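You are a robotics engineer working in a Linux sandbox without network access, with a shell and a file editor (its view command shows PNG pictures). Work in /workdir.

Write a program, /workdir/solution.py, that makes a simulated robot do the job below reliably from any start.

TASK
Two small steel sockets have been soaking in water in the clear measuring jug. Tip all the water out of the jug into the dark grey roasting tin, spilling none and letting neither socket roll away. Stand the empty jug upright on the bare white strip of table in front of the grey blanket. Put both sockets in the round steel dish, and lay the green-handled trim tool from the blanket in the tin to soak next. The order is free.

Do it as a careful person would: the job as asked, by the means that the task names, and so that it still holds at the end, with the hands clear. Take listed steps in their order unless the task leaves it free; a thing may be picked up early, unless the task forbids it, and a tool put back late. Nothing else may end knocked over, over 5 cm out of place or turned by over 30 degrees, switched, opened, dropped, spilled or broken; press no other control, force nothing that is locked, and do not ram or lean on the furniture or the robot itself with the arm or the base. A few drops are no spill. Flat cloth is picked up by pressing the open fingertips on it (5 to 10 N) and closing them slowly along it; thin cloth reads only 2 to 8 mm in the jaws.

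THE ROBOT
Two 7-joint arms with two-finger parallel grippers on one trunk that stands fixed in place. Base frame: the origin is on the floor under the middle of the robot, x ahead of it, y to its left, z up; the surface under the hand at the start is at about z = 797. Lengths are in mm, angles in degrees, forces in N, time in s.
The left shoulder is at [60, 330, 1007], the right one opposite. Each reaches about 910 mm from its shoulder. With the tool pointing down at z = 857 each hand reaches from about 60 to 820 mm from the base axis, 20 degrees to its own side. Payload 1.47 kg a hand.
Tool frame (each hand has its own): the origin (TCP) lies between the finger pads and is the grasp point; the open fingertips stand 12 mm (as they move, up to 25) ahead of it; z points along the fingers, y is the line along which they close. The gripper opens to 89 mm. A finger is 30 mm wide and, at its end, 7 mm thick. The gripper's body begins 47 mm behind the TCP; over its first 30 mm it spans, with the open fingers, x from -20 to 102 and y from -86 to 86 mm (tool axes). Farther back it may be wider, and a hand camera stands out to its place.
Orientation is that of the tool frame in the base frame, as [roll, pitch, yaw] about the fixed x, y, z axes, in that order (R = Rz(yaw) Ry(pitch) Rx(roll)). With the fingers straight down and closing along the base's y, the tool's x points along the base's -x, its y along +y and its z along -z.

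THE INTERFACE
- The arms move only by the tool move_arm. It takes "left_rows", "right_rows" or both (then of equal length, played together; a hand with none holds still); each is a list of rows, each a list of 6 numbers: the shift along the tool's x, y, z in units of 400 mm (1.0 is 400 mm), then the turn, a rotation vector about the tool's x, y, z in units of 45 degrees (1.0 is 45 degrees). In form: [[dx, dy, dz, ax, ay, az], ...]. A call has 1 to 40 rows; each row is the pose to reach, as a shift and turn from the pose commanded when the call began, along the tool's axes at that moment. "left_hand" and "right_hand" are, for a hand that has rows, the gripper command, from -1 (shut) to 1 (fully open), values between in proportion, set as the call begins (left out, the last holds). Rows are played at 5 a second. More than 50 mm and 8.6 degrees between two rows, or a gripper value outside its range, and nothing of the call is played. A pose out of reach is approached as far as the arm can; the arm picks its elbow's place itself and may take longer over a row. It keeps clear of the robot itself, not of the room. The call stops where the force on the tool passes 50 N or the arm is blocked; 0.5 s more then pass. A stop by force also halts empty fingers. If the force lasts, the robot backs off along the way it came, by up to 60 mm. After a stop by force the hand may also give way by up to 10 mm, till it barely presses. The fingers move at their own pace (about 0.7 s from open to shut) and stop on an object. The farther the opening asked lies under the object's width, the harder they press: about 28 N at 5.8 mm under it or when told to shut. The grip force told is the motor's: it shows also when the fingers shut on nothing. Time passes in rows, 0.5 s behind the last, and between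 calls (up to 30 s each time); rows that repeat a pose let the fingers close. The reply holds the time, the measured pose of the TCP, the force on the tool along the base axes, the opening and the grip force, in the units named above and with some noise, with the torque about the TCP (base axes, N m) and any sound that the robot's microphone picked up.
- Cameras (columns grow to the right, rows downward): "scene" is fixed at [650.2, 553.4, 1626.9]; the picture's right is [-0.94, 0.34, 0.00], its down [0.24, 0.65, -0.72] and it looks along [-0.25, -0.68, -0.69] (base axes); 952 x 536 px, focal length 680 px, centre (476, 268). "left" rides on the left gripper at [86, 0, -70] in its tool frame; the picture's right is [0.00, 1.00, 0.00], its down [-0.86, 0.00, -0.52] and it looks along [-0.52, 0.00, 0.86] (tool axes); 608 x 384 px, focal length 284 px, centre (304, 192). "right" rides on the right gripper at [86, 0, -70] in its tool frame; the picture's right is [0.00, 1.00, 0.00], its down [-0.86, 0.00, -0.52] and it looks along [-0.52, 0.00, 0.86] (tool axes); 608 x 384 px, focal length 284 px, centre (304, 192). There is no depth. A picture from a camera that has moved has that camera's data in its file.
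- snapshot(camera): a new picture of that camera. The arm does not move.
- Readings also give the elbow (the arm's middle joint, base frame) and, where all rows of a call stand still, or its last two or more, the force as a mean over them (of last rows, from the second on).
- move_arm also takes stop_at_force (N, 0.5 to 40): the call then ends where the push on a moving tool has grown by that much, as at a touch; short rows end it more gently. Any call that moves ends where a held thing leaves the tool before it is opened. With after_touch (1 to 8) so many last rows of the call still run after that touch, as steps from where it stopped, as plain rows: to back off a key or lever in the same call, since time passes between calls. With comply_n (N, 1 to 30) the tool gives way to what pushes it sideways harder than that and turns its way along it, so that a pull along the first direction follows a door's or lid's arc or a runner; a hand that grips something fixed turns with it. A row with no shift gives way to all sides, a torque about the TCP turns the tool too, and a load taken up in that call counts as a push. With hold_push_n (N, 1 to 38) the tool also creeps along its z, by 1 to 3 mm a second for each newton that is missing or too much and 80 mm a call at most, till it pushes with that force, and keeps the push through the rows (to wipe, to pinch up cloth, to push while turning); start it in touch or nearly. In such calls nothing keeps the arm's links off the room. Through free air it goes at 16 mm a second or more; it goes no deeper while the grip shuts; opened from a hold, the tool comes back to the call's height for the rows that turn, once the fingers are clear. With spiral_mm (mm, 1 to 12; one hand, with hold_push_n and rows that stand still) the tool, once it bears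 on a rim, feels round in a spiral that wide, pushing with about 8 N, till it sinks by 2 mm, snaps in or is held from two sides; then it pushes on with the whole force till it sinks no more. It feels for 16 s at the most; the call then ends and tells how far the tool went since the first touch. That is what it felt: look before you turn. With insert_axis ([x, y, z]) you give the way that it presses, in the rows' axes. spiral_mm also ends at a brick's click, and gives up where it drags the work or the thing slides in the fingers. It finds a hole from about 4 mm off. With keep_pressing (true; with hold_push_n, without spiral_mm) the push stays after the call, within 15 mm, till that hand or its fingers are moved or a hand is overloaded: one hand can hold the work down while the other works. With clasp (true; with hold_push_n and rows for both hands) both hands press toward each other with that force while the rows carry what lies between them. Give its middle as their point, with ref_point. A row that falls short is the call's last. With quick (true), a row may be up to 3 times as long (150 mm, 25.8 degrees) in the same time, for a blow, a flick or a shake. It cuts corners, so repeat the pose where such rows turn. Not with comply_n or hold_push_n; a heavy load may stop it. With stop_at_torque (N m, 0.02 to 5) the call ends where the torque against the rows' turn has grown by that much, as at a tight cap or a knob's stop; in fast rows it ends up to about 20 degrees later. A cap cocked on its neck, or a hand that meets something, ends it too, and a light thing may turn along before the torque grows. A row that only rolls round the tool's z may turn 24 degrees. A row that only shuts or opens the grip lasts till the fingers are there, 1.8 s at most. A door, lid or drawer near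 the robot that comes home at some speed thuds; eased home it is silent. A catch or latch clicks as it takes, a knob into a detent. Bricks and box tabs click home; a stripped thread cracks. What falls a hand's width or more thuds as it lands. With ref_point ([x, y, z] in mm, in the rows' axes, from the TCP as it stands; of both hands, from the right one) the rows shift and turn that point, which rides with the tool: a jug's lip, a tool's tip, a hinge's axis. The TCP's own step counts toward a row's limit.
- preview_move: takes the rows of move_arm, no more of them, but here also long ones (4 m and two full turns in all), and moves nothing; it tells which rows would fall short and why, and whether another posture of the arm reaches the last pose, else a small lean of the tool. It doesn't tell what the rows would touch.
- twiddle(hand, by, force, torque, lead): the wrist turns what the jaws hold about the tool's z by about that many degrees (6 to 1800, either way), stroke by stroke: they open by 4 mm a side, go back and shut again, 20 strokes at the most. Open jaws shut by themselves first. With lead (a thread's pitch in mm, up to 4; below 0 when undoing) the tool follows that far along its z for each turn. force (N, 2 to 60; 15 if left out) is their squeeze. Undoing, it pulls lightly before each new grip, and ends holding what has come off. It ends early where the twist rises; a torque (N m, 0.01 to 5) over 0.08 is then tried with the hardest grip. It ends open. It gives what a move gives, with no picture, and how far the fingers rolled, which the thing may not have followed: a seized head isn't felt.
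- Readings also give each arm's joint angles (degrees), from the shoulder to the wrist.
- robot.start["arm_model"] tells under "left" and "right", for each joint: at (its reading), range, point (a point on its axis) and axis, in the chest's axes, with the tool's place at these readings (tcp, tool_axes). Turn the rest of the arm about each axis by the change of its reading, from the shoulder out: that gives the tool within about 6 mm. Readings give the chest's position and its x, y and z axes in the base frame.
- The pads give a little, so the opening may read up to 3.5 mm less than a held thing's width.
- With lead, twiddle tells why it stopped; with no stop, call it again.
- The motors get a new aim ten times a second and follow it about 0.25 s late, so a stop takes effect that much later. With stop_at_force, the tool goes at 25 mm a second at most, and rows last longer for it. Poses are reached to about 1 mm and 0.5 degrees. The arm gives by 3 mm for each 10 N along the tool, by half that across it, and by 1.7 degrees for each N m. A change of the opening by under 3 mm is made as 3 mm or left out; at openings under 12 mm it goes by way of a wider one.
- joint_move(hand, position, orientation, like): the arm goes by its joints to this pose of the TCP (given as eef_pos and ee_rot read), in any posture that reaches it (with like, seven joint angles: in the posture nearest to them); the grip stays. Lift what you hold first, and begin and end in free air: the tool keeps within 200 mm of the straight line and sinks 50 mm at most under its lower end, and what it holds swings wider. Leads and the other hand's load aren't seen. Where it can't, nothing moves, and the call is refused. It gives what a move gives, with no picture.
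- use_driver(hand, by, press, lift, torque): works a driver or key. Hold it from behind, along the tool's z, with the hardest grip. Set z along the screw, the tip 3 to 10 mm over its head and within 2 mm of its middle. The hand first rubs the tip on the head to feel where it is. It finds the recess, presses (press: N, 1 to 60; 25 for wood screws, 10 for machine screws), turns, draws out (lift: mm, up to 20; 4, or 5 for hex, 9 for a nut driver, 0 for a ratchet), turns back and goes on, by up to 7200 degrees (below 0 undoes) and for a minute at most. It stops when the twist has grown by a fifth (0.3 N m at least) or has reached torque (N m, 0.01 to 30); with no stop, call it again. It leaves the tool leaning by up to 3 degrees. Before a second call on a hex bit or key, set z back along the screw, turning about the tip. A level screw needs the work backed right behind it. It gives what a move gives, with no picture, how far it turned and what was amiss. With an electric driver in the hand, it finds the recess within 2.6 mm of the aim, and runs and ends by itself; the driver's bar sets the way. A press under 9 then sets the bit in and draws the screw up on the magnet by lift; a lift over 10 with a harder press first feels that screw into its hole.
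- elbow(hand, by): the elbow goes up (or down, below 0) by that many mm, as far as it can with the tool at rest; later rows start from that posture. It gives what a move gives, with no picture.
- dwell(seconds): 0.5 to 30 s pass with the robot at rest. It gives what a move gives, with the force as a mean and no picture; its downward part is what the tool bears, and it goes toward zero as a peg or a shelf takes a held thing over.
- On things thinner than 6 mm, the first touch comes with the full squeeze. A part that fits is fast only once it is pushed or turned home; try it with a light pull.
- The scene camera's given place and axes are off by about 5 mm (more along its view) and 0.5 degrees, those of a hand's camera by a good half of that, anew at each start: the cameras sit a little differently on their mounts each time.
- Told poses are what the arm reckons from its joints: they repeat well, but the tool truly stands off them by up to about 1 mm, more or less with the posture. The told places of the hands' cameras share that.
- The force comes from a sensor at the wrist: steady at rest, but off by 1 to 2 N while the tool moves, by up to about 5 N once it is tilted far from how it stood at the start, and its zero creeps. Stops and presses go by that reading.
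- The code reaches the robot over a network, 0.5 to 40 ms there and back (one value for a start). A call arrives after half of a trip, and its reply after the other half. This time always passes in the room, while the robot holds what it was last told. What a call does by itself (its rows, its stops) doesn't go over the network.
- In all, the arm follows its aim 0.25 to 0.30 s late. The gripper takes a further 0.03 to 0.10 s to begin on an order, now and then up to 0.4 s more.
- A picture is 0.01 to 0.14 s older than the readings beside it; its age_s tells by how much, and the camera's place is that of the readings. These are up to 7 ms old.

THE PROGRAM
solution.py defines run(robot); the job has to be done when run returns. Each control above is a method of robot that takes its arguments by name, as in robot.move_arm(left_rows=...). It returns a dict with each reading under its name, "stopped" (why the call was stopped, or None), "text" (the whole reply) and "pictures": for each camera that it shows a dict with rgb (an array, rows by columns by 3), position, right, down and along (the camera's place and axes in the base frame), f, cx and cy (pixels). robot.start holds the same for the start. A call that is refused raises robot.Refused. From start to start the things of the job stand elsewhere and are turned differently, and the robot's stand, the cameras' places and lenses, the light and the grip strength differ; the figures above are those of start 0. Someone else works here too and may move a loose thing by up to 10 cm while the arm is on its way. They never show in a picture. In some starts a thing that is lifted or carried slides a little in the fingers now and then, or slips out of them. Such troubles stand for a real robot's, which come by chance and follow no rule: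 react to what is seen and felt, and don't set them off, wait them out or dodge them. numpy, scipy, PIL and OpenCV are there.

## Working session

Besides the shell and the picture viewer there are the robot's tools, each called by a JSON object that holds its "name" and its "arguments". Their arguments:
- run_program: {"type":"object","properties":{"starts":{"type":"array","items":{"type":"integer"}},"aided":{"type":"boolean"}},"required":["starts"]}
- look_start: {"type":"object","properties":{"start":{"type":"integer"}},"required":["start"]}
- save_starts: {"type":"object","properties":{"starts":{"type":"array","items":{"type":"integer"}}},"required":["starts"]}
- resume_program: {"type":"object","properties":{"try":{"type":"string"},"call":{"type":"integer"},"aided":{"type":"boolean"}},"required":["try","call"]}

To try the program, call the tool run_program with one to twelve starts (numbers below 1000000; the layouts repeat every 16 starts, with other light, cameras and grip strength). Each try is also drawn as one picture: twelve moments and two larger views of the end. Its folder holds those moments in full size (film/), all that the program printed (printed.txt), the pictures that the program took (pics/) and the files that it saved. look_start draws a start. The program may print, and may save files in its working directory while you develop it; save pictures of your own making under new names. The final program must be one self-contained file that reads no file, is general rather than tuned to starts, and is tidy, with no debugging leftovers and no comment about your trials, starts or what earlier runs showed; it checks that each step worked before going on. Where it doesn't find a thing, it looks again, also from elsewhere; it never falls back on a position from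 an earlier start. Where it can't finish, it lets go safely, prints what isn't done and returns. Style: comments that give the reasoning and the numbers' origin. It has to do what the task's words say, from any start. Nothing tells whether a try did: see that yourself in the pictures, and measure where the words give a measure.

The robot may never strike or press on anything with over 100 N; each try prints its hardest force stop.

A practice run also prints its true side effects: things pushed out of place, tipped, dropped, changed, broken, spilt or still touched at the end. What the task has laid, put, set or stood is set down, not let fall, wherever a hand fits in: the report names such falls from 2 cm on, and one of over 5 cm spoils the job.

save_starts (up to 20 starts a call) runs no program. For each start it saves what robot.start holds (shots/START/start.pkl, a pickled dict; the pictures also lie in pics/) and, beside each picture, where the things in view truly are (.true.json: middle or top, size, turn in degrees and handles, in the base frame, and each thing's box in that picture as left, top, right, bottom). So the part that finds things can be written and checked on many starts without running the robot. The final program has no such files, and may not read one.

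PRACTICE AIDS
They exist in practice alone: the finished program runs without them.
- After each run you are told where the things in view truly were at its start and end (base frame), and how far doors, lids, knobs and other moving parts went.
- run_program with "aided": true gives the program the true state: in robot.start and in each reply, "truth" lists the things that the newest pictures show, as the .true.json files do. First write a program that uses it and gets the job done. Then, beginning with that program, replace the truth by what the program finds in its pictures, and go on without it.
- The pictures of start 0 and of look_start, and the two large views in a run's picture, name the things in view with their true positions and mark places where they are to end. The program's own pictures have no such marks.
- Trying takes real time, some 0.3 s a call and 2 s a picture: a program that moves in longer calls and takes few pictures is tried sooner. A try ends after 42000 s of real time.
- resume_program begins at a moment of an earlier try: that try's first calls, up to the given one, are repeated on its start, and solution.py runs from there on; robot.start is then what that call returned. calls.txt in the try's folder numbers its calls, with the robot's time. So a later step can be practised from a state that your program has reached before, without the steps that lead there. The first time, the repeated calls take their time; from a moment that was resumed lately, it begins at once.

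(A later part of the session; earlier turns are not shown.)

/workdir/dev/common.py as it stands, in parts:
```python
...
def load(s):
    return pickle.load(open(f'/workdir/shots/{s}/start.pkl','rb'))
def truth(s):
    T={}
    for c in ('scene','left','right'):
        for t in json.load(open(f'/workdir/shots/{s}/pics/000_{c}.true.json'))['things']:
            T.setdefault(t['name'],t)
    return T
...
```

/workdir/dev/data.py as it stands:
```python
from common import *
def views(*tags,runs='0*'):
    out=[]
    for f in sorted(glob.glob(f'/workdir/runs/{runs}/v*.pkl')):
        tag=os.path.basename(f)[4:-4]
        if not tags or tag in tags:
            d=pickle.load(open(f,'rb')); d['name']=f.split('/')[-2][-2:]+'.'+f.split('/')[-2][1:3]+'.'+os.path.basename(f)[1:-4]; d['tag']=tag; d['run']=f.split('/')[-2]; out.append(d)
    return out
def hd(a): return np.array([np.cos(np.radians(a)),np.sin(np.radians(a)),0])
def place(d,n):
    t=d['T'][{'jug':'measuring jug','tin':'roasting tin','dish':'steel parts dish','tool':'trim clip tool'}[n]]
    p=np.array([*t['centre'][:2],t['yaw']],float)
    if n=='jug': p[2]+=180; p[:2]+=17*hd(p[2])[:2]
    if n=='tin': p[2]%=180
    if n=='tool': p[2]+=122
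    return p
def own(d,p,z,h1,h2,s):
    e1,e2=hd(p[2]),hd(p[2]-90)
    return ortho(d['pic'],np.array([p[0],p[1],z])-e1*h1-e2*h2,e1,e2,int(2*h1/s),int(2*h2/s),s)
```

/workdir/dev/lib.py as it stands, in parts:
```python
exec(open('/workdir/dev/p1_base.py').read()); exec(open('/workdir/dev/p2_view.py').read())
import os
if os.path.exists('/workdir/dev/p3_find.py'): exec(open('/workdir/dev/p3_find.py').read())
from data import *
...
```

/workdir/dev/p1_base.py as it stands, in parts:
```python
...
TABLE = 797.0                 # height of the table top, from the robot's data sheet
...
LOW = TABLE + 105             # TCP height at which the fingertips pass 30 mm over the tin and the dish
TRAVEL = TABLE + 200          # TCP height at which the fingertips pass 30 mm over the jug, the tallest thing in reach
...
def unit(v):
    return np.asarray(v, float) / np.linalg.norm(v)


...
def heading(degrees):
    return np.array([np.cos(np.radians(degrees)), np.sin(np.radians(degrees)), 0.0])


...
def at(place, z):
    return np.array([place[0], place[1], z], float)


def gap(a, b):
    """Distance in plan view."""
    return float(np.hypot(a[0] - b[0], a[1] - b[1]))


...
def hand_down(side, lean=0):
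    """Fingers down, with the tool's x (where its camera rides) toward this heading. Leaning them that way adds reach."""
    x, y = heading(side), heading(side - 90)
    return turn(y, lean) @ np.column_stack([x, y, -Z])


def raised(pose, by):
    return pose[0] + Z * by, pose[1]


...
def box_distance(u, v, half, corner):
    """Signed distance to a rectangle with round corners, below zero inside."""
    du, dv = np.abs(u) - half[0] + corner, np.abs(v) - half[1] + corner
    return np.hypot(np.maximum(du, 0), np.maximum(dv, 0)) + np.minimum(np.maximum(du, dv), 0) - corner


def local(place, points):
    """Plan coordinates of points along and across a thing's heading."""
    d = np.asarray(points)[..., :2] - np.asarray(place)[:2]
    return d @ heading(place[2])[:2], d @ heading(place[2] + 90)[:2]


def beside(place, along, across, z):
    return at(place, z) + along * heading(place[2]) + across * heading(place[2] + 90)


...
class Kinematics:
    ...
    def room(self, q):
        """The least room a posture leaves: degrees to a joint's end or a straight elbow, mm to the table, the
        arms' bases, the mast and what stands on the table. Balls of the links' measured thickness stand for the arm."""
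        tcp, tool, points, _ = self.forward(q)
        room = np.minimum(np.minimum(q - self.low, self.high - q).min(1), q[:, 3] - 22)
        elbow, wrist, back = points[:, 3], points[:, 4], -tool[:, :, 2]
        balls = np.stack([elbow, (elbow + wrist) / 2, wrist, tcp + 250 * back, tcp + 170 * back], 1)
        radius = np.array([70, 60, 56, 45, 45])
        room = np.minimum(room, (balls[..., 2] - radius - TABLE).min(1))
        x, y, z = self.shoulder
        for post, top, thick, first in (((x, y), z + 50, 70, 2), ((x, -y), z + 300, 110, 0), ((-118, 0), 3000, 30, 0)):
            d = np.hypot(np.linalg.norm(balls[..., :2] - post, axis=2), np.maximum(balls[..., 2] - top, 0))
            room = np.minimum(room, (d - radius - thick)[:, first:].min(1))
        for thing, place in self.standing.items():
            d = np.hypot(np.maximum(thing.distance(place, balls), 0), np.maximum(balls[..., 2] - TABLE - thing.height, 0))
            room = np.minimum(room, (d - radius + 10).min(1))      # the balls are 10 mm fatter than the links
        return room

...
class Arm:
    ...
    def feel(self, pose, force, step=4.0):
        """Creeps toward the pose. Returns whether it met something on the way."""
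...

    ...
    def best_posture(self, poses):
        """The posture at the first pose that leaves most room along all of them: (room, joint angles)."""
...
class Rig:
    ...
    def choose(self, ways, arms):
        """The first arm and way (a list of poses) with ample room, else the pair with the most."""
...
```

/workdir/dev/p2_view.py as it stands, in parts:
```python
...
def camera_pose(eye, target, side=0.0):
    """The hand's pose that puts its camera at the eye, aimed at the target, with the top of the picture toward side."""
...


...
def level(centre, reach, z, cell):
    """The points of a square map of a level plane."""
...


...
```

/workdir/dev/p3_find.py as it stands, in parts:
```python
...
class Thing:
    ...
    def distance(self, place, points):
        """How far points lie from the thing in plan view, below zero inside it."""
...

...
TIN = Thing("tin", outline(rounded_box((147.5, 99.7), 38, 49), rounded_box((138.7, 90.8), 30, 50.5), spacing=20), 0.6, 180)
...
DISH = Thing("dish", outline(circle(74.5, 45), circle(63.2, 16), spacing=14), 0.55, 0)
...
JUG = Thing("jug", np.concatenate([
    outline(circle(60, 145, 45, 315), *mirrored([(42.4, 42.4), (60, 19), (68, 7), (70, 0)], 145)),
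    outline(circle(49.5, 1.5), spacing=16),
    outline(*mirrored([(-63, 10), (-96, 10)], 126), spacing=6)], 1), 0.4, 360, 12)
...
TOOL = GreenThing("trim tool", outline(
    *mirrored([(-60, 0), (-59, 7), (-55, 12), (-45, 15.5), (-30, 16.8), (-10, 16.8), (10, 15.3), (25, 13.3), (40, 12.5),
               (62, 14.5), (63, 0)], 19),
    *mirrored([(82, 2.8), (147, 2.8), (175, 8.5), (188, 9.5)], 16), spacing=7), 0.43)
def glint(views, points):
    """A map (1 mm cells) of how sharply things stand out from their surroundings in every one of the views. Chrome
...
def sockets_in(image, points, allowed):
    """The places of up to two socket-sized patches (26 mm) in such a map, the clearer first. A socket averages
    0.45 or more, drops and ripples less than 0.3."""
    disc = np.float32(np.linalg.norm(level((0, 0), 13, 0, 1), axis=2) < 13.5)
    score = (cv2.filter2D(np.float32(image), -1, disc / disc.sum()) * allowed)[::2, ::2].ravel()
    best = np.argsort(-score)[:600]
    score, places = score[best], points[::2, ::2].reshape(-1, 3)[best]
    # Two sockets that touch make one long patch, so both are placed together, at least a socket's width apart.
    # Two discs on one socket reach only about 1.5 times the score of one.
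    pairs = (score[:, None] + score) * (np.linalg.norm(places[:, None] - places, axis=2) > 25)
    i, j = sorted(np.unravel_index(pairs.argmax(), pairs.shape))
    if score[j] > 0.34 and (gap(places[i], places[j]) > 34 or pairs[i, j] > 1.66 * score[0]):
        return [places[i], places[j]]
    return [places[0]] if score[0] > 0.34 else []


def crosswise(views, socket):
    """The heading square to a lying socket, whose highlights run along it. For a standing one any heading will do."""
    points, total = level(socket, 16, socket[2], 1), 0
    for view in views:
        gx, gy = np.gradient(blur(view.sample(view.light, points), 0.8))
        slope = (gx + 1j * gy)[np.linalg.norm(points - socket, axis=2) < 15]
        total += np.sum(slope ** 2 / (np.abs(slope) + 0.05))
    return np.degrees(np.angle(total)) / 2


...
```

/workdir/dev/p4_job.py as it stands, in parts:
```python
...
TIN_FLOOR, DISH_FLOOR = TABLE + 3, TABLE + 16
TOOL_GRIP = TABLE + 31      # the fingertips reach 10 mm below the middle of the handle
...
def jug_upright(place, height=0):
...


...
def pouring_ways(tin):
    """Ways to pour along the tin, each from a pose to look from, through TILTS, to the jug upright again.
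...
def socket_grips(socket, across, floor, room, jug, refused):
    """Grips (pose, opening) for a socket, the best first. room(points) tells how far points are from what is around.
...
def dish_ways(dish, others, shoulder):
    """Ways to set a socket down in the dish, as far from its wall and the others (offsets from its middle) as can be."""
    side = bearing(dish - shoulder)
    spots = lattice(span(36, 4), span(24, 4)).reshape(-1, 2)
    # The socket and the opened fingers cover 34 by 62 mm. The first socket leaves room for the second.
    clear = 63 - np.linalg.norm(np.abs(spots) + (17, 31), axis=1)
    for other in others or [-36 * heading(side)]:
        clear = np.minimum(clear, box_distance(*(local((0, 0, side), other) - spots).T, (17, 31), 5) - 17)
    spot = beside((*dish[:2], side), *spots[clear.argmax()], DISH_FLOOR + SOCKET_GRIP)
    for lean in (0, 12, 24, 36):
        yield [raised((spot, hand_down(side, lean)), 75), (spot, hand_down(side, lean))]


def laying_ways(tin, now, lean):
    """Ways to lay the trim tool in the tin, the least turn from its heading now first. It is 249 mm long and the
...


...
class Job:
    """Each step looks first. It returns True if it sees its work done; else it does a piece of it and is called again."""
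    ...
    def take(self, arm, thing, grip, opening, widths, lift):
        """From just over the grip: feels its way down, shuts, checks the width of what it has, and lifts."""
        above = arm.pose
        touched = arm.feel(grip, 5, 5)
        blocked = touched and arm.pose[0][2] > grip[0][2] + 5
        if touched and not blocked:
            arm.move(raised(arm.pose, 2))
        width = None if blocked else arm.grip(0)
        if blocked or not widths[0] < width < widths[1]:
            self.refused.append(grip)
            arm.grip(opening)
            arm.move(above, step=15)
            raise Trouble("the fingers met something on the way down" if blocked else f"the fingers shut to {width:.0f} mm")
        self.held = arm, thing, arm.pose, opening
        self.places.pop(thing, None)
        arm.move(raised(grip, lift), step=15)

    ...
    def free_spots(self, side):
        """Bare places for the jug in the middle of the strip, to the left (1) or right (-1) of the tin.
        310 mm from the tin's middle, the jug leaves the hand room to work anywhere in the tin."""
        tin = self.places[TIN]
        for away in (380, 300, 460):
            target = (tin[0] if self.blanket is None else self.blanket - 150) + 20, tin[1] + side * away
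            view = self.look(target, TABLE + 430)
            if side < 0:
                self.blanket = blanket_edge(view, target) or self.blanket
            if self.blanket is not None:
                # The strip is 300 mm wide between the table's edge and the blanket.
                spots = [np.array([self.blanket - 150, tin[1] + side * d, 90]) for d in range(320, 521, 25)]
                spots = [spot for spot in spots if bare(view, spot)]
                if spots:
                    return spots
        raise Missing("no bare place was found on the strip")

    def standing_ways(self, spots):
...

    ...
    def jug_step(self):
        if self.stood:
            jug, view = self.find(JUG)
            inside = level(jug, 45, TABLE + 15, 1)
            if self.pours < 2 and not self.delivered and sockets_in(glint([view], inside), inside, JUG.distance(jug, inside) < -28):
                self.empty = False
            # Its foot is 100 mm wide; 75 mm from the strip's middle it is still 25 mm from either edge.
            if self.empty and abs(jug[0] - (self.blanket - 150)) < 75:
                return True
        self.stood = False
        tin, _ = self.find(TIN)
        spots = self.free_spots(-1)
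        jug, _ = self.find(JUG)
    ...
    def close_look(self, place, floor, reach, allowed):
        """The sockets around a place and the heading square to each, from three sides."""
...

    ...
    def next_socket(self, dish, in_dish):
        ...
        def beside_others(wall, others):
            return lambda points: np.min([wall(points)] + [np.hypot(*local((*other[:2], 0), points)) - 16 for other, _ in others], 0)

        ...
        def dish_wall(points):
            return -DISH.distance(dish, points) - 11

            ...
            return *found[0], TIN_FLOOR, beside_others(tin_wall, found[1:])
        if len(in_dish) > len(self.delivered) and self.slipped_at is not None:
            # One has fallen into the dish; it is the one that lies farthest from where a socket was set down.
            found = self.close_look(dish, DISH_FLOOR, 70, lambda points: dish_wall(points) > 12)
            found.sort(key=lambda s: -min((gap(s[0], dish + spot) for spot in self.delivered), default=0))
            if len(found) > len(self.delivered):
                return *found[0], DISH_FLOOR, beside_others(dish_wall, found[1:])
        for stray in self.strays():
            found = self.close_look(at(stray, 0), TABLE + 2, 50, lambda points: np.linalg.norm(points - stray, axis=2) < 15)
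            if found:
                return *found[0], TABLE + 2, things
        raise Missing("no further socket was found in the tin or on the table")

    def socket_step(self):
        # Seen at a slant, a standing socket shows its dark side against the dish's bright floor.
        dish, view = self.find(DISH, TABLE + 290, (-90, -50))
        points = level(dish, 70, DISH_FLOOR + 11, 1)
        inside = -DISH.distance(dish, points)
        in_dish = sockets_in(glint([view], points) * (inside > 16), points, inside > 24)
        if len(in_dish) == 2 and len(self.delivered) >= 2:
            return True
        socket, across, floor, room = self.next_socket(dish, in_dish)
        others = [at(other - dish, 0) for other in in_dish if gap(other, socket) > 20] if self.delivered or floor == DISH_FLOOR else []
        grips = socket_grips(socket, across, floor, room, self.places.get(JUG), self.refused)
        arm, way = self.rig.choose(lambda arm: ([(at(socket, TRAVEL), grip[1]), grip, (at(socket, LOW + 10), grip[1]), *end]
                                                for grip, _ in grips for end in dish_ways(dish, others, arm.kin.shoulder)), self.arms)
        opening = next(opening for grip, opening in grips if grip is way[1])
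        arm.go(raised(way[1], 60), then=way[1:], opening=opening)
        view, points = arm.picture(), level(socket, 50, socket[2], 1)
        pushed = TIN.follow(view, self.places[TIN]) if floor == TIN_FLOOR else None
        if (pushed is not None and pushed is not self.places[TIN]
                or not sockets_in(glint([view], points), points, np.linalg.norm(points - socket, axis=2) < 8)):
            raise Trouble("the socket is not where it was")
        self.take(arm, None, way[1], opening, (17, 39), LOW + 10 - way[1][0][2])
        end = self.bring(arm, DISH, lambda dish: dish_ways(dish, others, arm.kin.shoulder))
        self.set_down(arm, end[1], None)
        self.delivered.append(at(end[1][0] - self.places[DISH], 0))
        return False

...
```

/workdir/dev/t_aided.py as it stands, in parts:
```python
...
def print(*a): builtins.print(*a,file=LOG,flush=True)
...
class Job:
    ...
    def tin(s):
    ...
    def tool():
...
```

```bash
cd /workdir/dev; python - <<'EOF'
def sub(f,*pairs):
    s=open(f).read()
    for a,b in pairs:
        assert s.count(a)==1,(f,a,s.count(a))
        s=s.replace(a,b)
    open(f,'w').write(s)
sub('p1_base.py',('''    """Distance in plan view."""
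    return float(np.hypot(a[0] - b[0], a[1] - b[1]))''','''    """Distance in plan view; either may be a table of points."""
    return np.linalg.norm(np.asarray(a)[..., :2] - np.asarray(b)[..., :2], axis=-1)'''),
("np.hypot(np.linalg.norm(balls[..., :2] - post, axis=2), ","np.hypot(gap(balls, post), "))
sub('p3_find.py',("np.linalg.norm(level((0, 0), 13, 0, 1), axis=2) < 13.5","gap(level((0, 0), 13, 0, 1), (0, 0)) < 13.5"),
("(np.linalg.norm(places[:, None] - places, axis=2) > 25)","(gap(places[:, None], places) > 25)"),
("[np.linalg.norm(points - socket, axis=2) < 15]","[gap(points, socket) < 15]"))
sub('p4_job.py',("JUG.distance(jug, inside) < -28","gap(inside, jug) < 32"),
("np.hypot(*local((*other[:2], 0), points)) - 16","gap(points, other) - 16"),
("np.linalg.norm(points - stray, axis=2) < 15","gap(points, stray) < 15"),
("np.linalg.norm(points - socket, axis=2) < 8","gap(points, socket) < 8"),
("for lean in (0, 12, 24, 36):","for lean in (0, 12, 24):"),
("arm.feel(grip, 5, 5)","arm.feel(grip, 5, 3.5)"),
('''        for away in (380, 300, 460):
            target = (tin[0] if self.blanket is None else self.blanket - 150) + 20, tin[1] + side * away''',
'''        for ahead, away in ((40, 380), (140, 320), (-60, 450)):
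            target = tin[0] + ahead if self.blanket is None else self.blanket - 130, tin[1] + side * away'''),
('''        if len(in_dish) == 2 and len(self.delivered) >= 2:
            return True
''','''        if len(self.delivered) >= 2 and len(in_dish) < 2:
            in_dish = [socket for socket, _ in self.close_look(dish, DISH_FLOOR, 70, lambda points: gap(points, dish) < 50)]
        if len(self.delivered) >= 2 and len(in_dish) == 2:
            return True
'''),
('''        inside = -DISH.distance(dish, points)
        in_dish = sockets_in(glint([view], points) * (inside > 16), points, inside > 24)''','''        in_dish = sockets_in(glint([view], points) * (gap(points, dish) < 58), points, gap(points, dish) < 50)'''),
("return -DISH.distance(dish, points) - 11","return 63 - gap(points, dish)"),
)
EOF
cat > mk.sh <<'EOF'
cd /workdir/dev; cat p1_base.py p2_view.py p3_find.py p4_job.py > full.py
EOF
sh mk.sh
cat > k5.py <<'EOF'
import full,time,sys
from full import *
from common import load,truth
from data import place
rng=np.random.default_rng(int(sys.argv[1])); PUSH=float(sys.argv[2])
class Fake:
    Refused=Exception
    def __init__(s,st): s.start=st
for s in range(16):
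    st=load(s); T={'T':truth(s)}
    try: P={n:place(T,n) for n in ('tin','jug','dish','tool')}
    except KeyError as e: print(s,'no truth',e); continue
    P['tool'][:2]-=65*heading(P['tool'][2])[:2]; P['jug'][:2]-=2.5*heading(P['jug'][2])[:2]; P['dish'][2]=0
    for n in P: P[n][:2]+=PUSH*heading(rng.uniform(0,360))[:2]
    j=Job(Fake(st)); j.places.update({TIN:P['tin'],DISH:P['dish'],TOOL:P['tool']}); tin,jug,dish,tool=[P[n] for n in ('tin','jug','dish','tool')]
    j.blanket=T['T']['bare table strip']['top'][0]+152
    spots=[np.array([j.blanket-150,tin[1]-d,90]) for d in range(320,521,25)]
    o=[];t=time.time()
    def ch(name,ways,arms):
        cnt=[0]
        def w(arm):
            for x in ways(arm): cnt[0]+=1; yield x
        try: arm,way=j.rig.choose(w,arms); o.append(f'{name}:{arm.hand[0]}{cnt[0]}/{arm.best_posture(way)[0]:.0f}'); return way
        except Trouble: o.append(name+':FAIL')
    picking=[jug_upright(jug,70),jug_upright(jug),jug_upright(jug,85)]; ends=list(j.standing_ways(spots))[:6]
    if ch('jug',lambda arm:(picking+m+e for m in pouring_ways(tin) for e in ends),j.arms[:1]) is None:
        ch('pick',lambda arm:[picking],j.arms[:1])
        sp=[np.array([j.blanket-150,tin[1]+d,90]) for d in range(320,521,25)]
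        ch('relay',lambda arm:(picking+e for e in j.standing_ways(sp)),j.arms[1:])
    j.places[JUG]=spots[0]
    for k in range(2):
        so=beside(tin,rng.uniform(-100,100),rng.uniform(-60,60),813)
        G=socket_grips(so,rng.uniform(0,180),TIN_FLOOR,lambda p:-box_distance(*local(tin,p),(120,76),20),spots[0],[])
        ch('sock',lambda arm:([(at(so,TRAVEL),g[1]),g,(at(so,LOW+10),g[1]),*e] for g,_ in G for e in dish_ways(dish,[],arm.kin.shoulder)),j.arms)
    grips=[(at(tool,TOOL_GRIP+l/8),hand_down(tool[2],l)) for l in (0,15,30)]
    ch('tool',lambda arm:([raised(g,60),g,raised(g,105),*e] for g,l in zip(grips,(0,15,30)) for e in laying_ways(tin,tool[2],l)),j.arms)
    def lk(name,target,height,offset=(0,0)):
        def ways(arm):
            out=unit(at(at(target,0)-arm.kin.shoulder,0))
            for shift in (0,40,-40,80,-80,-160):
                for side in (0,30,-30,60,-60):
                    pose=camera_pose(at(target,height)+at(offset,0)+out*shift,at(target,TABLE)-35*heading(side),side)
                    yield [raised(pose,max(TRAVEL-pose[0][2],0)),pose]
        ch(name,ways,j.arms)
    lk('Ltin',tin,1137); lk('Ljug',jug,1137); lk('Ldish',dish,1087,(-90,-50)); lk('Ltool',tool,1137); lk('Lspot',spots[0],1137); lk('Lstrip',(tin[0]+40,tin[1]-380),1227)
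    for off in ((70,-20),(-70,-20),(0,20)): lk('w',tin,1057,beside((0,0,tin[2]),*off,0))
    if s==0:
        for tg in j.OVERVIEW+j.FURTHER: lk('ov',tg,1227)
    print(s,tin[:2].round(),*o,'%.0fs'%(time.time()-t),flush=True)
EOF
(python k5.py 0 0 > o1.txt &  python k5.py 1 100 > o2.txt; wait); cat o1.txt o2.txt
```

```text
0 [ 365. -187.] jug:r1/40 sock:r1/23 sock:r1/25 tool:r1/23 Ltin:r1/26 Ljug:r1/60 Ldish:r1/48 Ltool:r1/59 Lspot:r1/30 Lstrip:r1/53 w:r1/26 w:r1/25 w:r1/14 ov:r1/43 ov:r1/60 ov:r1/45 ov:r1/50 ov:r1/60 ov:r12/28 ov:r24/34 ov:r1/60 1s
1 [ 352. -292.] jug:r1/31 sock:r1/26 sock:r1/25 tool:r1/22 Ltin:r1/23 Ljug:r1/60 Ldish:r1/40 Ltool:r1/50 Lspot:r1/40 Lstrip:r1/60 w:r1/21 w:r1/19 w:r3/13 1s
2 [486. -90.] jug:r1/22 sock:r3/39 sock:r3/38 tool:r1/32 Ltin:r1/48 Ljug:r1/23 Ldish:r1/54 Ltool:r1/60 Lspot:r1/27 Lstrip:r1/57 w:r1/51 w:r1/33 w:r1/36 1s
3 [393. -92.] jug:r1/30 sock:r2/24 sock:r2/26 tool:r1/31 Ltin:r1/38 Ljug:r1/47 Ldish:r1/52 Ltool:r1/60 Lspot:r1/27 Lstrip:r1/46 w:r1/48 w:r1/25 w:r1/25 1s
4 [321. -60.] jug:r1/25 sock:r2/24 sock:r2/31 tool:r1/23 Ltin:r1/38 Ljug:r1/35 Ldish:r1/53 Ltool:r1/60 Lspot:r1/25 Lstrip:r1/39 w:r1/49 w:r1/22 w:r1/25 1s
5 [ 299. -177.] jug:r1/29 sock:r1/26 sock:r1/27 tool:r1/14 Ltin:r1/25 Ljug:r1/60 Ldish:r1/47 Ltool:r1/53 Lspot:r1/26 Lstrip:r1/48 w:r1/29 w:r1/12 w:r1/12 1s
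6 [ 314. -365.] jug:r1/26 sock:r1/15 sock:r1/19 tool:r1/17 Ltin:r1/21 Ljug:r1/60 Ldish:r1/48 Ltool:r1/59 Lspot:r1/54 Lstrip:r1/60 w:r1/13 w:r1/20 w:r4/22 1s
7 [ 404. -127.] jug:r1/39 sock:r2/25 sock:r2/26 tool:r1/33 Ltin:r1/35 Ljug:r1/48 Ldish:r1/52 Ltool:r1/60 Lspot:r1/29 Lstrip:r1/50 w:r1/39 w:r1/29 w:r1/24 1s
8 [ 375. -297.] jug:r1/34 sock:r2/21 sock:r2/25 tool:r1/23 Ltin:r1/25 Ljug:r1/47 Ldish:r1/52 Ltool:r1/60 Lspot:r1/47 Lstrip:r1/60 w:r1/25 w:r1/18 w:r2/11 1s
9 [344. -82.] jug:r1/26 sock:r2/36 sock:r2/37 tool:r1/25 Ltin:r1/36 Ljug:r1/55 Ldish:r1/52 Ltool:r1/60 Lspot:r1/26 Lstrip:r1/42 w:r1/48 w:r1/19 w:r1/25 1s
10 [ 355. -180.] jug:r1/33 sock:r2/25 sock:r1/12 tool:r1/24 Ltin:r1/26 Ljug:r1/55 Ldish:r1/51 Ltool:r1/60 Lspot:r1/29 Lstrip:r1/51 w:r1/32 w:r1/18 w:r1/14 1s
11 [ 333. -190.] jug:r1/27 sock:r2/27 sock:l19/29 tool:r1/16 Ltin:r1/25 Ljug:r1/55 Ldish:r1/53 Ltool:r1/60 Lspot:r1/30 Lstrip:r1/51 w:r1/31 w:r3/17 w:r1/13 2s
12 [ 469. -203.] jug:r1/39 sock:r2/27 sock:r2/28 tool:r1/35 Ltin:r1/35 Ljug:r1/47 Ldish:r1/52 Ltool:r1/60 Lspot:r1/36 Lstrip:r1/60 w:r1/41 w:r1/29 w:r1/25 1s
13 [ 333. -175.] jug:r1/30 sock:r1/24 sock:r1/22 tool:r1/19 Ltin:r1/25 Ljug:r1/60 Ldish:r1/47 Ltool:r1/59 Lspot:r1/29 Lstrip:r1/49 w:r1/32 w:r1/13 w:r1/14 1s
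14 [ 374. -258.] jug:r1/36 sock:r2/19 sock:r2/31 tool:r1/22 Ltin:r1/25 Ljug:r1/55 Ldish:r1/51 Ltool:r1/60 Lspot:r1/38 Lstrip:r1/60 w:r1/27 w:r1/15 w:r3/19 1s
15 [ 371. -190.] jug:r1/37 sock:r2/25 sock:r2/24 tool:r1/26 Ltin:r1/26 Ljug:r1/55 Ldish:r1/51 Ltool:r1/60 Lspot:r1/30 Lstrip:r1/53 w:r1/29 w:r1/24 w:r1/14 1s
0 [ 265. -194.] jug:r1/25 sock:r3/16 sock:r3/14 tool:r2/13 Ltin:r1/25 Ljug:r1/60 Ldish:r1/53 Ltool:r1/60 Lspot:r1/31 Lstrip:r1/49 w:r1/25 w:r1/15 w:r3/19 ov:r1/43 ov:r1/60 ov:r1/45 ov:r1/50 ov:r1/60 ov:r12/28 ov:r24/34 ov:r1/60 2s
1 [ 354. -392.] jug:r1/26 sock:r1/23 sock:r1/27 tool:r1/25 Ltin:r1/24 Ljug:r1/49 Ldish:r1/47 Ltool:r1/52 Lspot:r1/56 Lstrip:r1/60 w:r1/13 w:r1/25 w:r2/16 1s
2 [ 486. -190.] jug:FAIL pick:FAIL relay:l1/48 sock:r1/24 sock:r1/24 tool:r5/23 Ltin:r1/38 Ljug:r4/26 Ldish:r1/53 Ltool:r1/58 Lspot:r1/35 Lstrip:r1/60 w:r1/47 w:r1/29 w:r1/25 1s
3 [ 294. -102.] jug:FAIL pick:FAIL relay:l1/48 sock:r1/25 sock:r1/26 tool:r1/18 Ltin:r1/32 Ljug:r2/27 Ldish:r1/42 Ltool:r1/60 Lspot:r1/28 Lstrip:r1/41 w:r1/40 w:r1/16 w:r1/21 1s
4 [ 258. -138.] jug:r1/25 sock:r1/24 sock:r1/27 tool:r2/19 Ltin:r1/28 Ljug:r1/55 Ldish:r1/42 Ltool:r1/60 Lspot:r1/26 Lstrip:r1/43 w:r1/34 w:r3/20 w:r1/16 1s
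5 [ 258. -268.] jug:r1/25 sock:r2/16 sock:l19/41 tool:r2/14 Ltin:r1/21 Ljug:r1/60 Ldish:r1/54 Ltool:r1/54 Lspot:r1/37 Lstrip:r1/58 w:r1/19 w:r2/12 w:r3/11 2s
6 [ 299. -266.] jug:r1/26 sock:r1/23 sock:r10/11 tool:r2/20 Ltin:r1/22 Ljug:r1/53 Ldish:r1/28 Ltool:r1/53 Lspot:r1/39 Lstrip:r1/59 w:r1/21 w:r2/15 w:r3/13 1s
7 [463. -46.] jug:r1/38 sock:r3/33 sock:r3/33 tool:r1/45 Ltin:r1/51 Ljug:r1/56 Ldish:r1/54 Ltool:r1/58 Lspot:r1/26 Lstrip:r1/51 w:r1/50 w:r1/44 w:r1/37 1s
8 [ 322. -382.] jug:FAIL pick:FAIL relay:l1/42 sock:r2/23 sock:r2/24 tool:r1/17 Ltin:r1/21 Ljug:r2/33 Ldish:r1/48 Ltool:r1/60 Lspot:r1/60 Lstrip:r1/60 w:r1/15 w:r1/21 w:r2/12 1s
9 [ 308. -175.] jug:FAIL pick:FAIL relay:l1/48 sock:r1/20 sock:r1/21 tool:r1/13 Ltin:r1/25 Ljug:r2/40 Ldish:r1/54 Ltool:r1/60 Lspot:r1/29 Lstrip:r1/48 w:r1/31 w:r3/18 w:r1/13 1s
10 [ 298. -262.] jug:r1/28 sock:r2/22 sock:r36/4 tool:r1/12 Ltin:r1/22 Ljug:r2/60 Ldish:r1/50 Ltool:r1/46 Lspot:r1/39 Lstrip:r1/58 w:r1/21 w:r1/12 w:r3/13 2s
11 [329. -90.] jug:FAIL pick:FAIL relay:l1/38 sock:r3/31 sock:r3/26 tool:r1/23 Ltin:r1/34 Ljug:r2/47 Ldish:r1/55 Ltool:r1/59 Lspot:r1/25 Lstrip:r1/41 w:r1/46 w:r1/15 w:r1/25 1s
12 [ 383. -255.] jug:r1/36 sock:r1/24 sock:r1/23 tool:r1/26 Ltin:r1/25 Ljug:r1/60 Ldish:r1/47 Ltool:r1/60 Lspot:r1/42 Lstrip:r1/60 w:r1/25 w:r1/21 w:r2/11 1s
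13 [294. -83.] jug:r1/26 sock:r2/28 sock:r2/30 tool:r1/20 Ltin:r1/34 Ljug:r1/60 Ldish:r1/51 Ltool:r1/60 Lspot:r1/26 Lstrip:r1/39 w:r1/44 w:r1/16 w:r1/25 1s
14 [ 462. -211.] jug:r1/38 sock:r3/34 sock:r3/36 tool:r1/24 Ltin:r1/34 Ljug:r1/16 Ldish:r1/54 Ltool:r1/60 Lspot:r1/33 Lstrip:r1/60 w:r1/43 w:r1/25 w:r1/25 1s
15 [ 469. -212.] jug:r1/37 sock:r2/31 sock:r2/33 tool:r1/34 Ltin:r1/34 Ljug:r2/60 Ldish:r1/54 Ltool:r1/60 Lspot:r1/33 Lstrip:r1/60 w:r1/36 w:r1/33 w:r1/25 1s
```

```bash
cd /workdir; sh dev/mk.sh; wc -l dev/full.py; cat dev/p1_base.py
```

```text
1079 dev/full.py
"""Empty the jug into the tin, stand it on the strip, move the sockets to the dish, lay the trim tool in the tin.

Lengths are in mm and angles in degrees, in the robot's base frame unless a comment says otherwise.
A pose is a pair (position, rotation matrix). The place of a thing on the table is (x, y, heading).
"""
import cv2
import numpy as np
from scipy import ndimage
from scipy.optimize import minimize
from scipy.spatial.transform import Rotation

X, Y, Z = np.eye(3)
TABLE = 797.0                 # height of the table top, from the robot's data sheet
OPEN = 89.0                   # the gripper's full opening
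LOW = TABLE + 105             # TCP height at which the fingertips pass 30 mm over the tin and the dish
TRAVEL = TABLE + 200          # TCP height at which the fingertips pass 30 mm over the jug, the tallest thing in reach


class Trouble(Exception):
    """A step did not work out; the text says what was seen or felt."""


class Missing(Trouble):
    """A thing was not found, although it was looked for from several places."""


# ---------------------------------------------------------------------------------------------- geometry

def unit(v):
    return np.asarray(v, float) / np.linalg.norm(v)


def turn(axis, degrees):
    return Rotation.from_rotvec(unit(axis) * np.radians(degrees)).as_matrix()


def heading(degrees):
    return np.array([np.cos(np.radians(degrees)), np.sin(np.radians(degrees)), 0.0])


def bearing(v):
    return np.degrees(np.arctan2(v[1], v[0]))


def wrap(degrees, period=360):
    return (degrees + period / 2) % period - period / 2


def at(place, z):
    return np.array([place[0], place[1], z], float)


def gap(a, b):
    """Distance in plan view; either may be a table of points."""
    return np.linalg.norm(np.asarray(a)[..., :2] - np.asarray(b)[..., :2], axis=-1)


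def angle_between(a, b):
    return np.degrees(Rotation.from_matrix(a.T @ b).magnitude())


def hand_down(side, lean=0):
    """Fingers down, with the tool's x (where its camera rides) toward this heading. Leaning them that way adds reach."""
    x, y = heading(side), heading(side - 90)
    return turn(y, lean) @ np.column_stack([x, y, -Z])


def raised(pose, by):
    return pose[0] + Z * by, pose[1]


def route(poses, step=35.0, degrees=7.0):
    """Poses along straight lines through the given ones (without the first), close enough to be played as rows."""
    out = []
    for (p0, r0), (p1, r1) in zip(poses, poses[1:]):
        spin = Rotation.from_matrix(r0.T @ r1).as_rotvec()
        n = int(np.ceil(max(np.linalg.norm(p1 - p0) / step, np.degrees(np.linalg.norm(spin)) / degrees, 1e-3)))
        out += [(p0 + (p1 - p0) * k / n, r0 @ Rotation.from_rotvec(spin * k / n).as_matrix()) for k in range(1, n + 1)]
    return out


def box_distance(u, v, half, corner):
    """Signed distance to a rectangle with round corners, below zero inside."""
    du, dv = np.abs(u) - half[0] + corner, np.abs(v) - half[1] + corner
    return np.hypot(np.maximum(du, 0), np.maximum(dv, 0)) + np.minimum(np.maximum(du, dv), 0) - corner


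def local(place, points):
    """Plan coordinates of points along and across a thing's heading."""
    d = np.asarray(points)[..., :2] - np.asarray(place)[:2]
    return d @ heading(place[2])[:2], d @ heading(place[2] + 90)[:2]


def beside(place, along, across, z):
    return at(place, z) + along * heading(place[2]) + across * heading(place[2] + 90)


# ---------------------------------------------------------------------------------------------- the arms

class Kinematics:
    """One arm's model. The controller follows rows with the least joint motion, so least-squares steps foretell
    its postures. All methods work on a stack of postures at once."""

    def __init__(self, start, hand, standing):
        model = start["arm_model"][hand]
        axes, origin = np.array(start["chest axes"]).T, np.array(start["chest position"])
        self.zero = np.array(model["at"])
        self.low, self.high = np.array(model["range"]).T
        self.points = np.array(model["point"]) @ axes.T + origin
        self.axes = np.array([unit(axes @ a) for a in model["axis"]])
        self.cross = [np.cross(np.eye(3), a) for a in self.axes]
        self.tcp = axes @ model["tcp"] + origin
        self.tool = Rotation.from_matrix(axes @ np.array(model["tool_axes"]).T).as_matrix()
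        self.shoulder = self.points[0]
        self.standing = standing

    def forward(self, q):
        """TCP, tool axes, and a point and the direction of each joint's axis."""
        rot, shift = np.tile(np.eye(3), (len(q), 1, 1)), np.zeros((len(q), 3))
        points, axes = np.empty((2, len(q), 7, 3))
        a = np.radians(q - self.zero)[:, :, None, None]
        for i, k in enumerate(self.cross):
            points[:, i], axes[:, i] = rot @ self.points[i] + shift, rot @ self.axes[i]
            rot = rot @ (np.eye(3) + np.sin(a[:, i]) * k + (1 - np.cos(a[:, i])) * (k @ k))
            shift = points[:, i] - rot @ self.points[i]
        return rot @ self.tcp + shift, rot @ self.tool, points, axes

    def solve(self, q, pose, steps):
        """Postures moved toward the pose, and the error left (mm; a radian counts as the hand's length, 250 mm)."""
        for _ in range(steps):
            tcp, tool, points, axes = self.forward(q)
            spin = Rotation.from_matrix(pose[1] @ tool.transpose(0, 2, 1)).as_rotvec()
            error = np.hstack([(pose[0] - tcp) / 250, spin])
            jt = np.concatenate([np.cross(axes, tcp[:, None] - points) / 250, axes], 2)
            dq = np.degrees(jt @ np.linalg.solve(jt.transpose(0, 2, 1) @ jt + 1e-3 * np.eye(6), error[..., None]))[..., 0]
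            q = np.clip(q + dq * 25 / np.maximum(np.abs(dq).max(1, keepdims=True), 25), self.low, self.high)
        return q, 250 * np.linalg.norm(error, axis=1)

    def room(self, q):
        """The least room a posture leaves: degrees to a joint's end or a straight elbow, mm to the table, the
        arms' bases, the mast and what stands on the table. Balls of the links' measured thickness stand for the arm."""
        tcp, tool, points, _ = self.forward(q)
        room = np.minimum(np.minimum(q - self.low, self.high - q).min(1), q[:, 3] - 22)
        elbow, wrist, back = points[:, 3], points[:, 4], -tool[:, :, 2]
        balls = np.stack([elbow, (elbow + wrist) / 2, wrist, tcp + 250 * back, tcp + 170 * back], 1)
        radius = np.array([70, 60, 56, 45, 45])
        room = np.minimum(room, (balls[..., 2] - radius - TABLE).min(1))
        x, y, z = self.shoulder
        for post, top, thick, first in (((x, y), z + 50, 70, 2), ((x, -y), z + 300, 110, 0), ((-118, 0), 3000, 30, 0)):
            d = np.hypot(gap(balls, post), np.maximum(balls[..., 2] - top, 0))
            room = np.minimum(room, (d - radius - thick)[:, first:].min(1))
        for thing, place in self.standing.items():
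            d = np.hypot(np.maximum(thing.distance(place, balls), 0), np.maximum(balls[..., 2] - TABLE - thing.height, 0))
            room = np.minimum(room, (d - radius + 10).min(1))      # the balls are 10 mm fatter than the links
        return room

    def follow(self, q, poses):
        """The least room on the way through the poses; far below zero where the arm can't follow."""
        least = np.full(len(q), 99.0)
        for pose in poses:
            new, error = self.solve(q, pose, 4)
            # A joint that has to jump between two rows is passing a singular posture.
            least = np.minimum(least, np.minimum(self.room(new), 60 - 2 * np.abs(new - q).max(1)))
            least[error > 2] = -99
            q = new
            if least.max() < -50:
                break
        return least

    def postures(self, pose):
        """Postures at this pose with the arm leaning toward it, the elbow swung to either side by various amounts."""
        toward = self.axes[0, 2] * bearing(pose[0] - self.shoulder)
        seeds = [[toward - 0.7 * swing, lean, swing, 90, 0, 70, roll]
                 for swing in range(-90, 91, 15) for lean in (15, 45) for roll in (-110, 0, 110)]
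        q, error = self.solve(np.clip(seeds, self.low, self.high), pose, 30)
        return q[(error < 1) & (q[:, 5] > 0)]


class Arm:
    """Moves one hand and keeps its newest readings."""
    ROOM = 4          # a way with less room than this (mm or degrees) is not taken
    AMPLE = 15        # with this much there is no reason to look for a better posture

    def __init__(self, rig, hand):
        self.rig, self.hand = rig, hand
        self.kin = Kinematics(rig.robot.start, hand, rig.places)
        self.mount = Mount()
        self.mount.correct(rig.robot.start["pictures"][hand], self.pose, self.width)
        self.side = 1 if hand == "left" else -1
        self.parked = False

    def reading(self, name):
        return np.array(self.rig.last[f"{self.hand}_{name}"], float)

    @property
    def pose(self):
        return self.reading("eef_pos"), Rotation.from_euler("xyz", self.reading("ee_rot"), degrees=True).as_matrix()

    @property
    def width(self):
        return float(self.reading("width"))

    def play(self, poses, opening=None, **options):
        """Plays the poses as rows, five a second. Returns why the robot stopped, or None."""
        if opening is not None:
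            options[f"{self.hand}_hand"] = float(np.clip(2 * opening / OPEN - 1, -1, 1))
        for i in range(0, len(poses), 40):
            p0, r0 = self.pose
            rows = [[*(r0.T @ (p - p0) / 400).tolist(), *(Rotation.from_matrix(r0.T @ r).as_rotvec(degrees=True) / 45).tolist()]
                    for p, r in poses[i:i + 40]]
            stopped = self.rig.call("move_arm", **{f"{self.hand}_rows": rows}, **options)["stopped"]
            if stopped:
                return stopped
        return None

    def move(self, *poses, step=35.0, degrees=7.0, opening=None):
        """Goes through the poses in free air and checks that it got there. The last row is repeated to settle."""
        stopped = self.play(route([self.pose, *poses], step, degrees) + [poses[-1]], opening)
        if stopped:
            raise Trouble(stopped)
        if np.linalg.norm(self.pose[0] - poses[-1][0]) > 8 or angle_between(self.pose[1], poses[-1][1]) > 4:
            raise Trouble(f"the {self.hand} hand fell short of its aim")

    def feel(self, pose, force, step=4.0):
        """Creeps toward the pose. Returns whether it met something on the way."""
        return bool(self.play(route([self.pose, pose], step), stop_at_force=force))

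    def grip(self, opening):
        self.play([self.pose] * 4, opening)
        return self.width

    def weight(self):
        """The upward force on the tool, as a mean at rest."""
        self.rig.call("dwell", seconds=0.8)
        return self.reading("contact_force")[2]

    def room_from_here(self, poses):
        return self.kin.follow(self.reading("joint angles")[None], route([self.pose, *poses], 40, 10))[0]

    def best_posture(self, poses):
        """The posture at the first pose that leaves most room along all of them: (room, joint angles)."""
        q = self.kin.postures(poses[0])
        if not len(q):
            return -99, None
        room = np.minimum(self.kin.follow(q, route(poses, 40, 10)), self.kin.room(q))
        # Among postures with ample room, the one with the elbow most nearly on top keeps furthest from the table.
        best = np.argmax(np.minimum(room, self.AMPLE + 10) - 0.05 * np.abs(q[:, 2]))
        return room[best], q[best]

    def rise(self, height=TRAVEL):
        """Goes up to this height, drawing in toward the shoulder where the arm is too stretched for that."""
        p, r = self.pose
        if p[2] < height - 2:
            inward = unit(at(self.kin.shoulder - p, 0))
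            ways = [[(at(p, max(p[2], LOW)), r), (at(p + inward * by, height), r)] for by in (0, 40, 80, 120, -40)]
            self.move(*max(ways, key=lambda way: min(self.room_from_here(way), self.ROOM)))

    def go(self, pose, then=(), opening=None):
        """Brings the empty hand to the pose over the things on the table, in a posture fit for the poses after it."""
        self.rig.clear_for(self)
        p, r = self.pose
        way = [pose]
        if gap(p, pose[0]) > 30 or angle_between(r, pose[1]) > 15:
            self.rise()
            way = [raised(pose, max(TRAVEL - pose[0][2], 0)), pose]
        room = self.room_from_here([*way, *then])
        if room < self.AMPLE:
            best, q = self.best_posture([*way, *then])
            if max(best, room) < self.ROOM:
                raise Trouble(f"the {self.hand} arm has no room for the way ahead")
            if best > room + 5 or room < self.ROOM:
                self.rise(TRAVEL + 50)
                self.swing(way[0], q)
        self.move(*way, opening=opening)

    def swing(self, pose, q):
        """Changes posture by the joints. The tool may dip 50 mm on the way, so both ends lie that much over TRAVEL."""
        high = raised(pose, max(TRAVEL + 50 - pose[0][2], 0))
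        q, error = self.kin.solve(q[None], high, 20)
        if error[0] > 1:
            q, high = self.kin.solve(q, pose, 20)[0], pose
        reply = self.rig.call("joint_move", hand=self.hand, position=high[0].tolist(), like=q[0].tolist(),
                              orientation=Rotation.from_matrix(high[1]).as_euler("xyz", degrees=True).tolist())
        if reply["stopped"]:
            raise Trouble(reply["stopped"])

    def park(self):
        """Draws the hand up and out to its own side, beyond the other arm's reach."""
        if not self.parked:
            self.rise()
            pose = self.kin.shoulder + [250, 230 * self.side, 170], hand_down(0)
            level = pose[0], hand_down(bearing(self.pose[1][:, 0]))
            if self.room_from_here([level]) > self.ROOM:
                self.move(level)
            else:
                self.rise(TRAVEL + 50)
                self.swing(pose, self.best_posture([pose])[1])
            self.parked = True

    def picture(self):
        return self.mount.correct(self.rig.call("snapshot", camera=self.hand)["pictures"][self.hand], self.pose, self.width)


class Rig:
    """The robot with its two arms, of which only one is over the table at a time."""

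    def __init__(self, robot):
        self.robot, self.last = robot, robot.start
        self.places = {}                # where each thing on the table was last seen
        self.right, self.left = Arm(self, "right"), Arm(self, "left")

    def call(self, name, **arguments):
        try:
            self.last = {**self.last, **getattr(self.robot, name)(**arguments)}
        except self.robot.Refused as refusal:
            raise Trouble(f"{name} was refused: {refusal}") from None
        return self.last

    def clear_for(self, arm):
        (self.left if arm is self.right else self.right).park()
        arm.parked = False

    def choose(self, ways, arms):
        """The first arm and way (a list of poses) with ample room, else the pair with the most."""
        best = -np.inf, None, None
        for arm in arms:
            for way in ways(arm):
                room = arm.best_posture(way)[0]
                if room > Arm.AMPLE - 4:
                    return arm, way
                best = max(best, (room, arm, way), key=lambda option: option[0])
        if best[0] < Arm.ROOM:
            raise Trouble("no arm has room for the way ahead")
        return best[1:]
```

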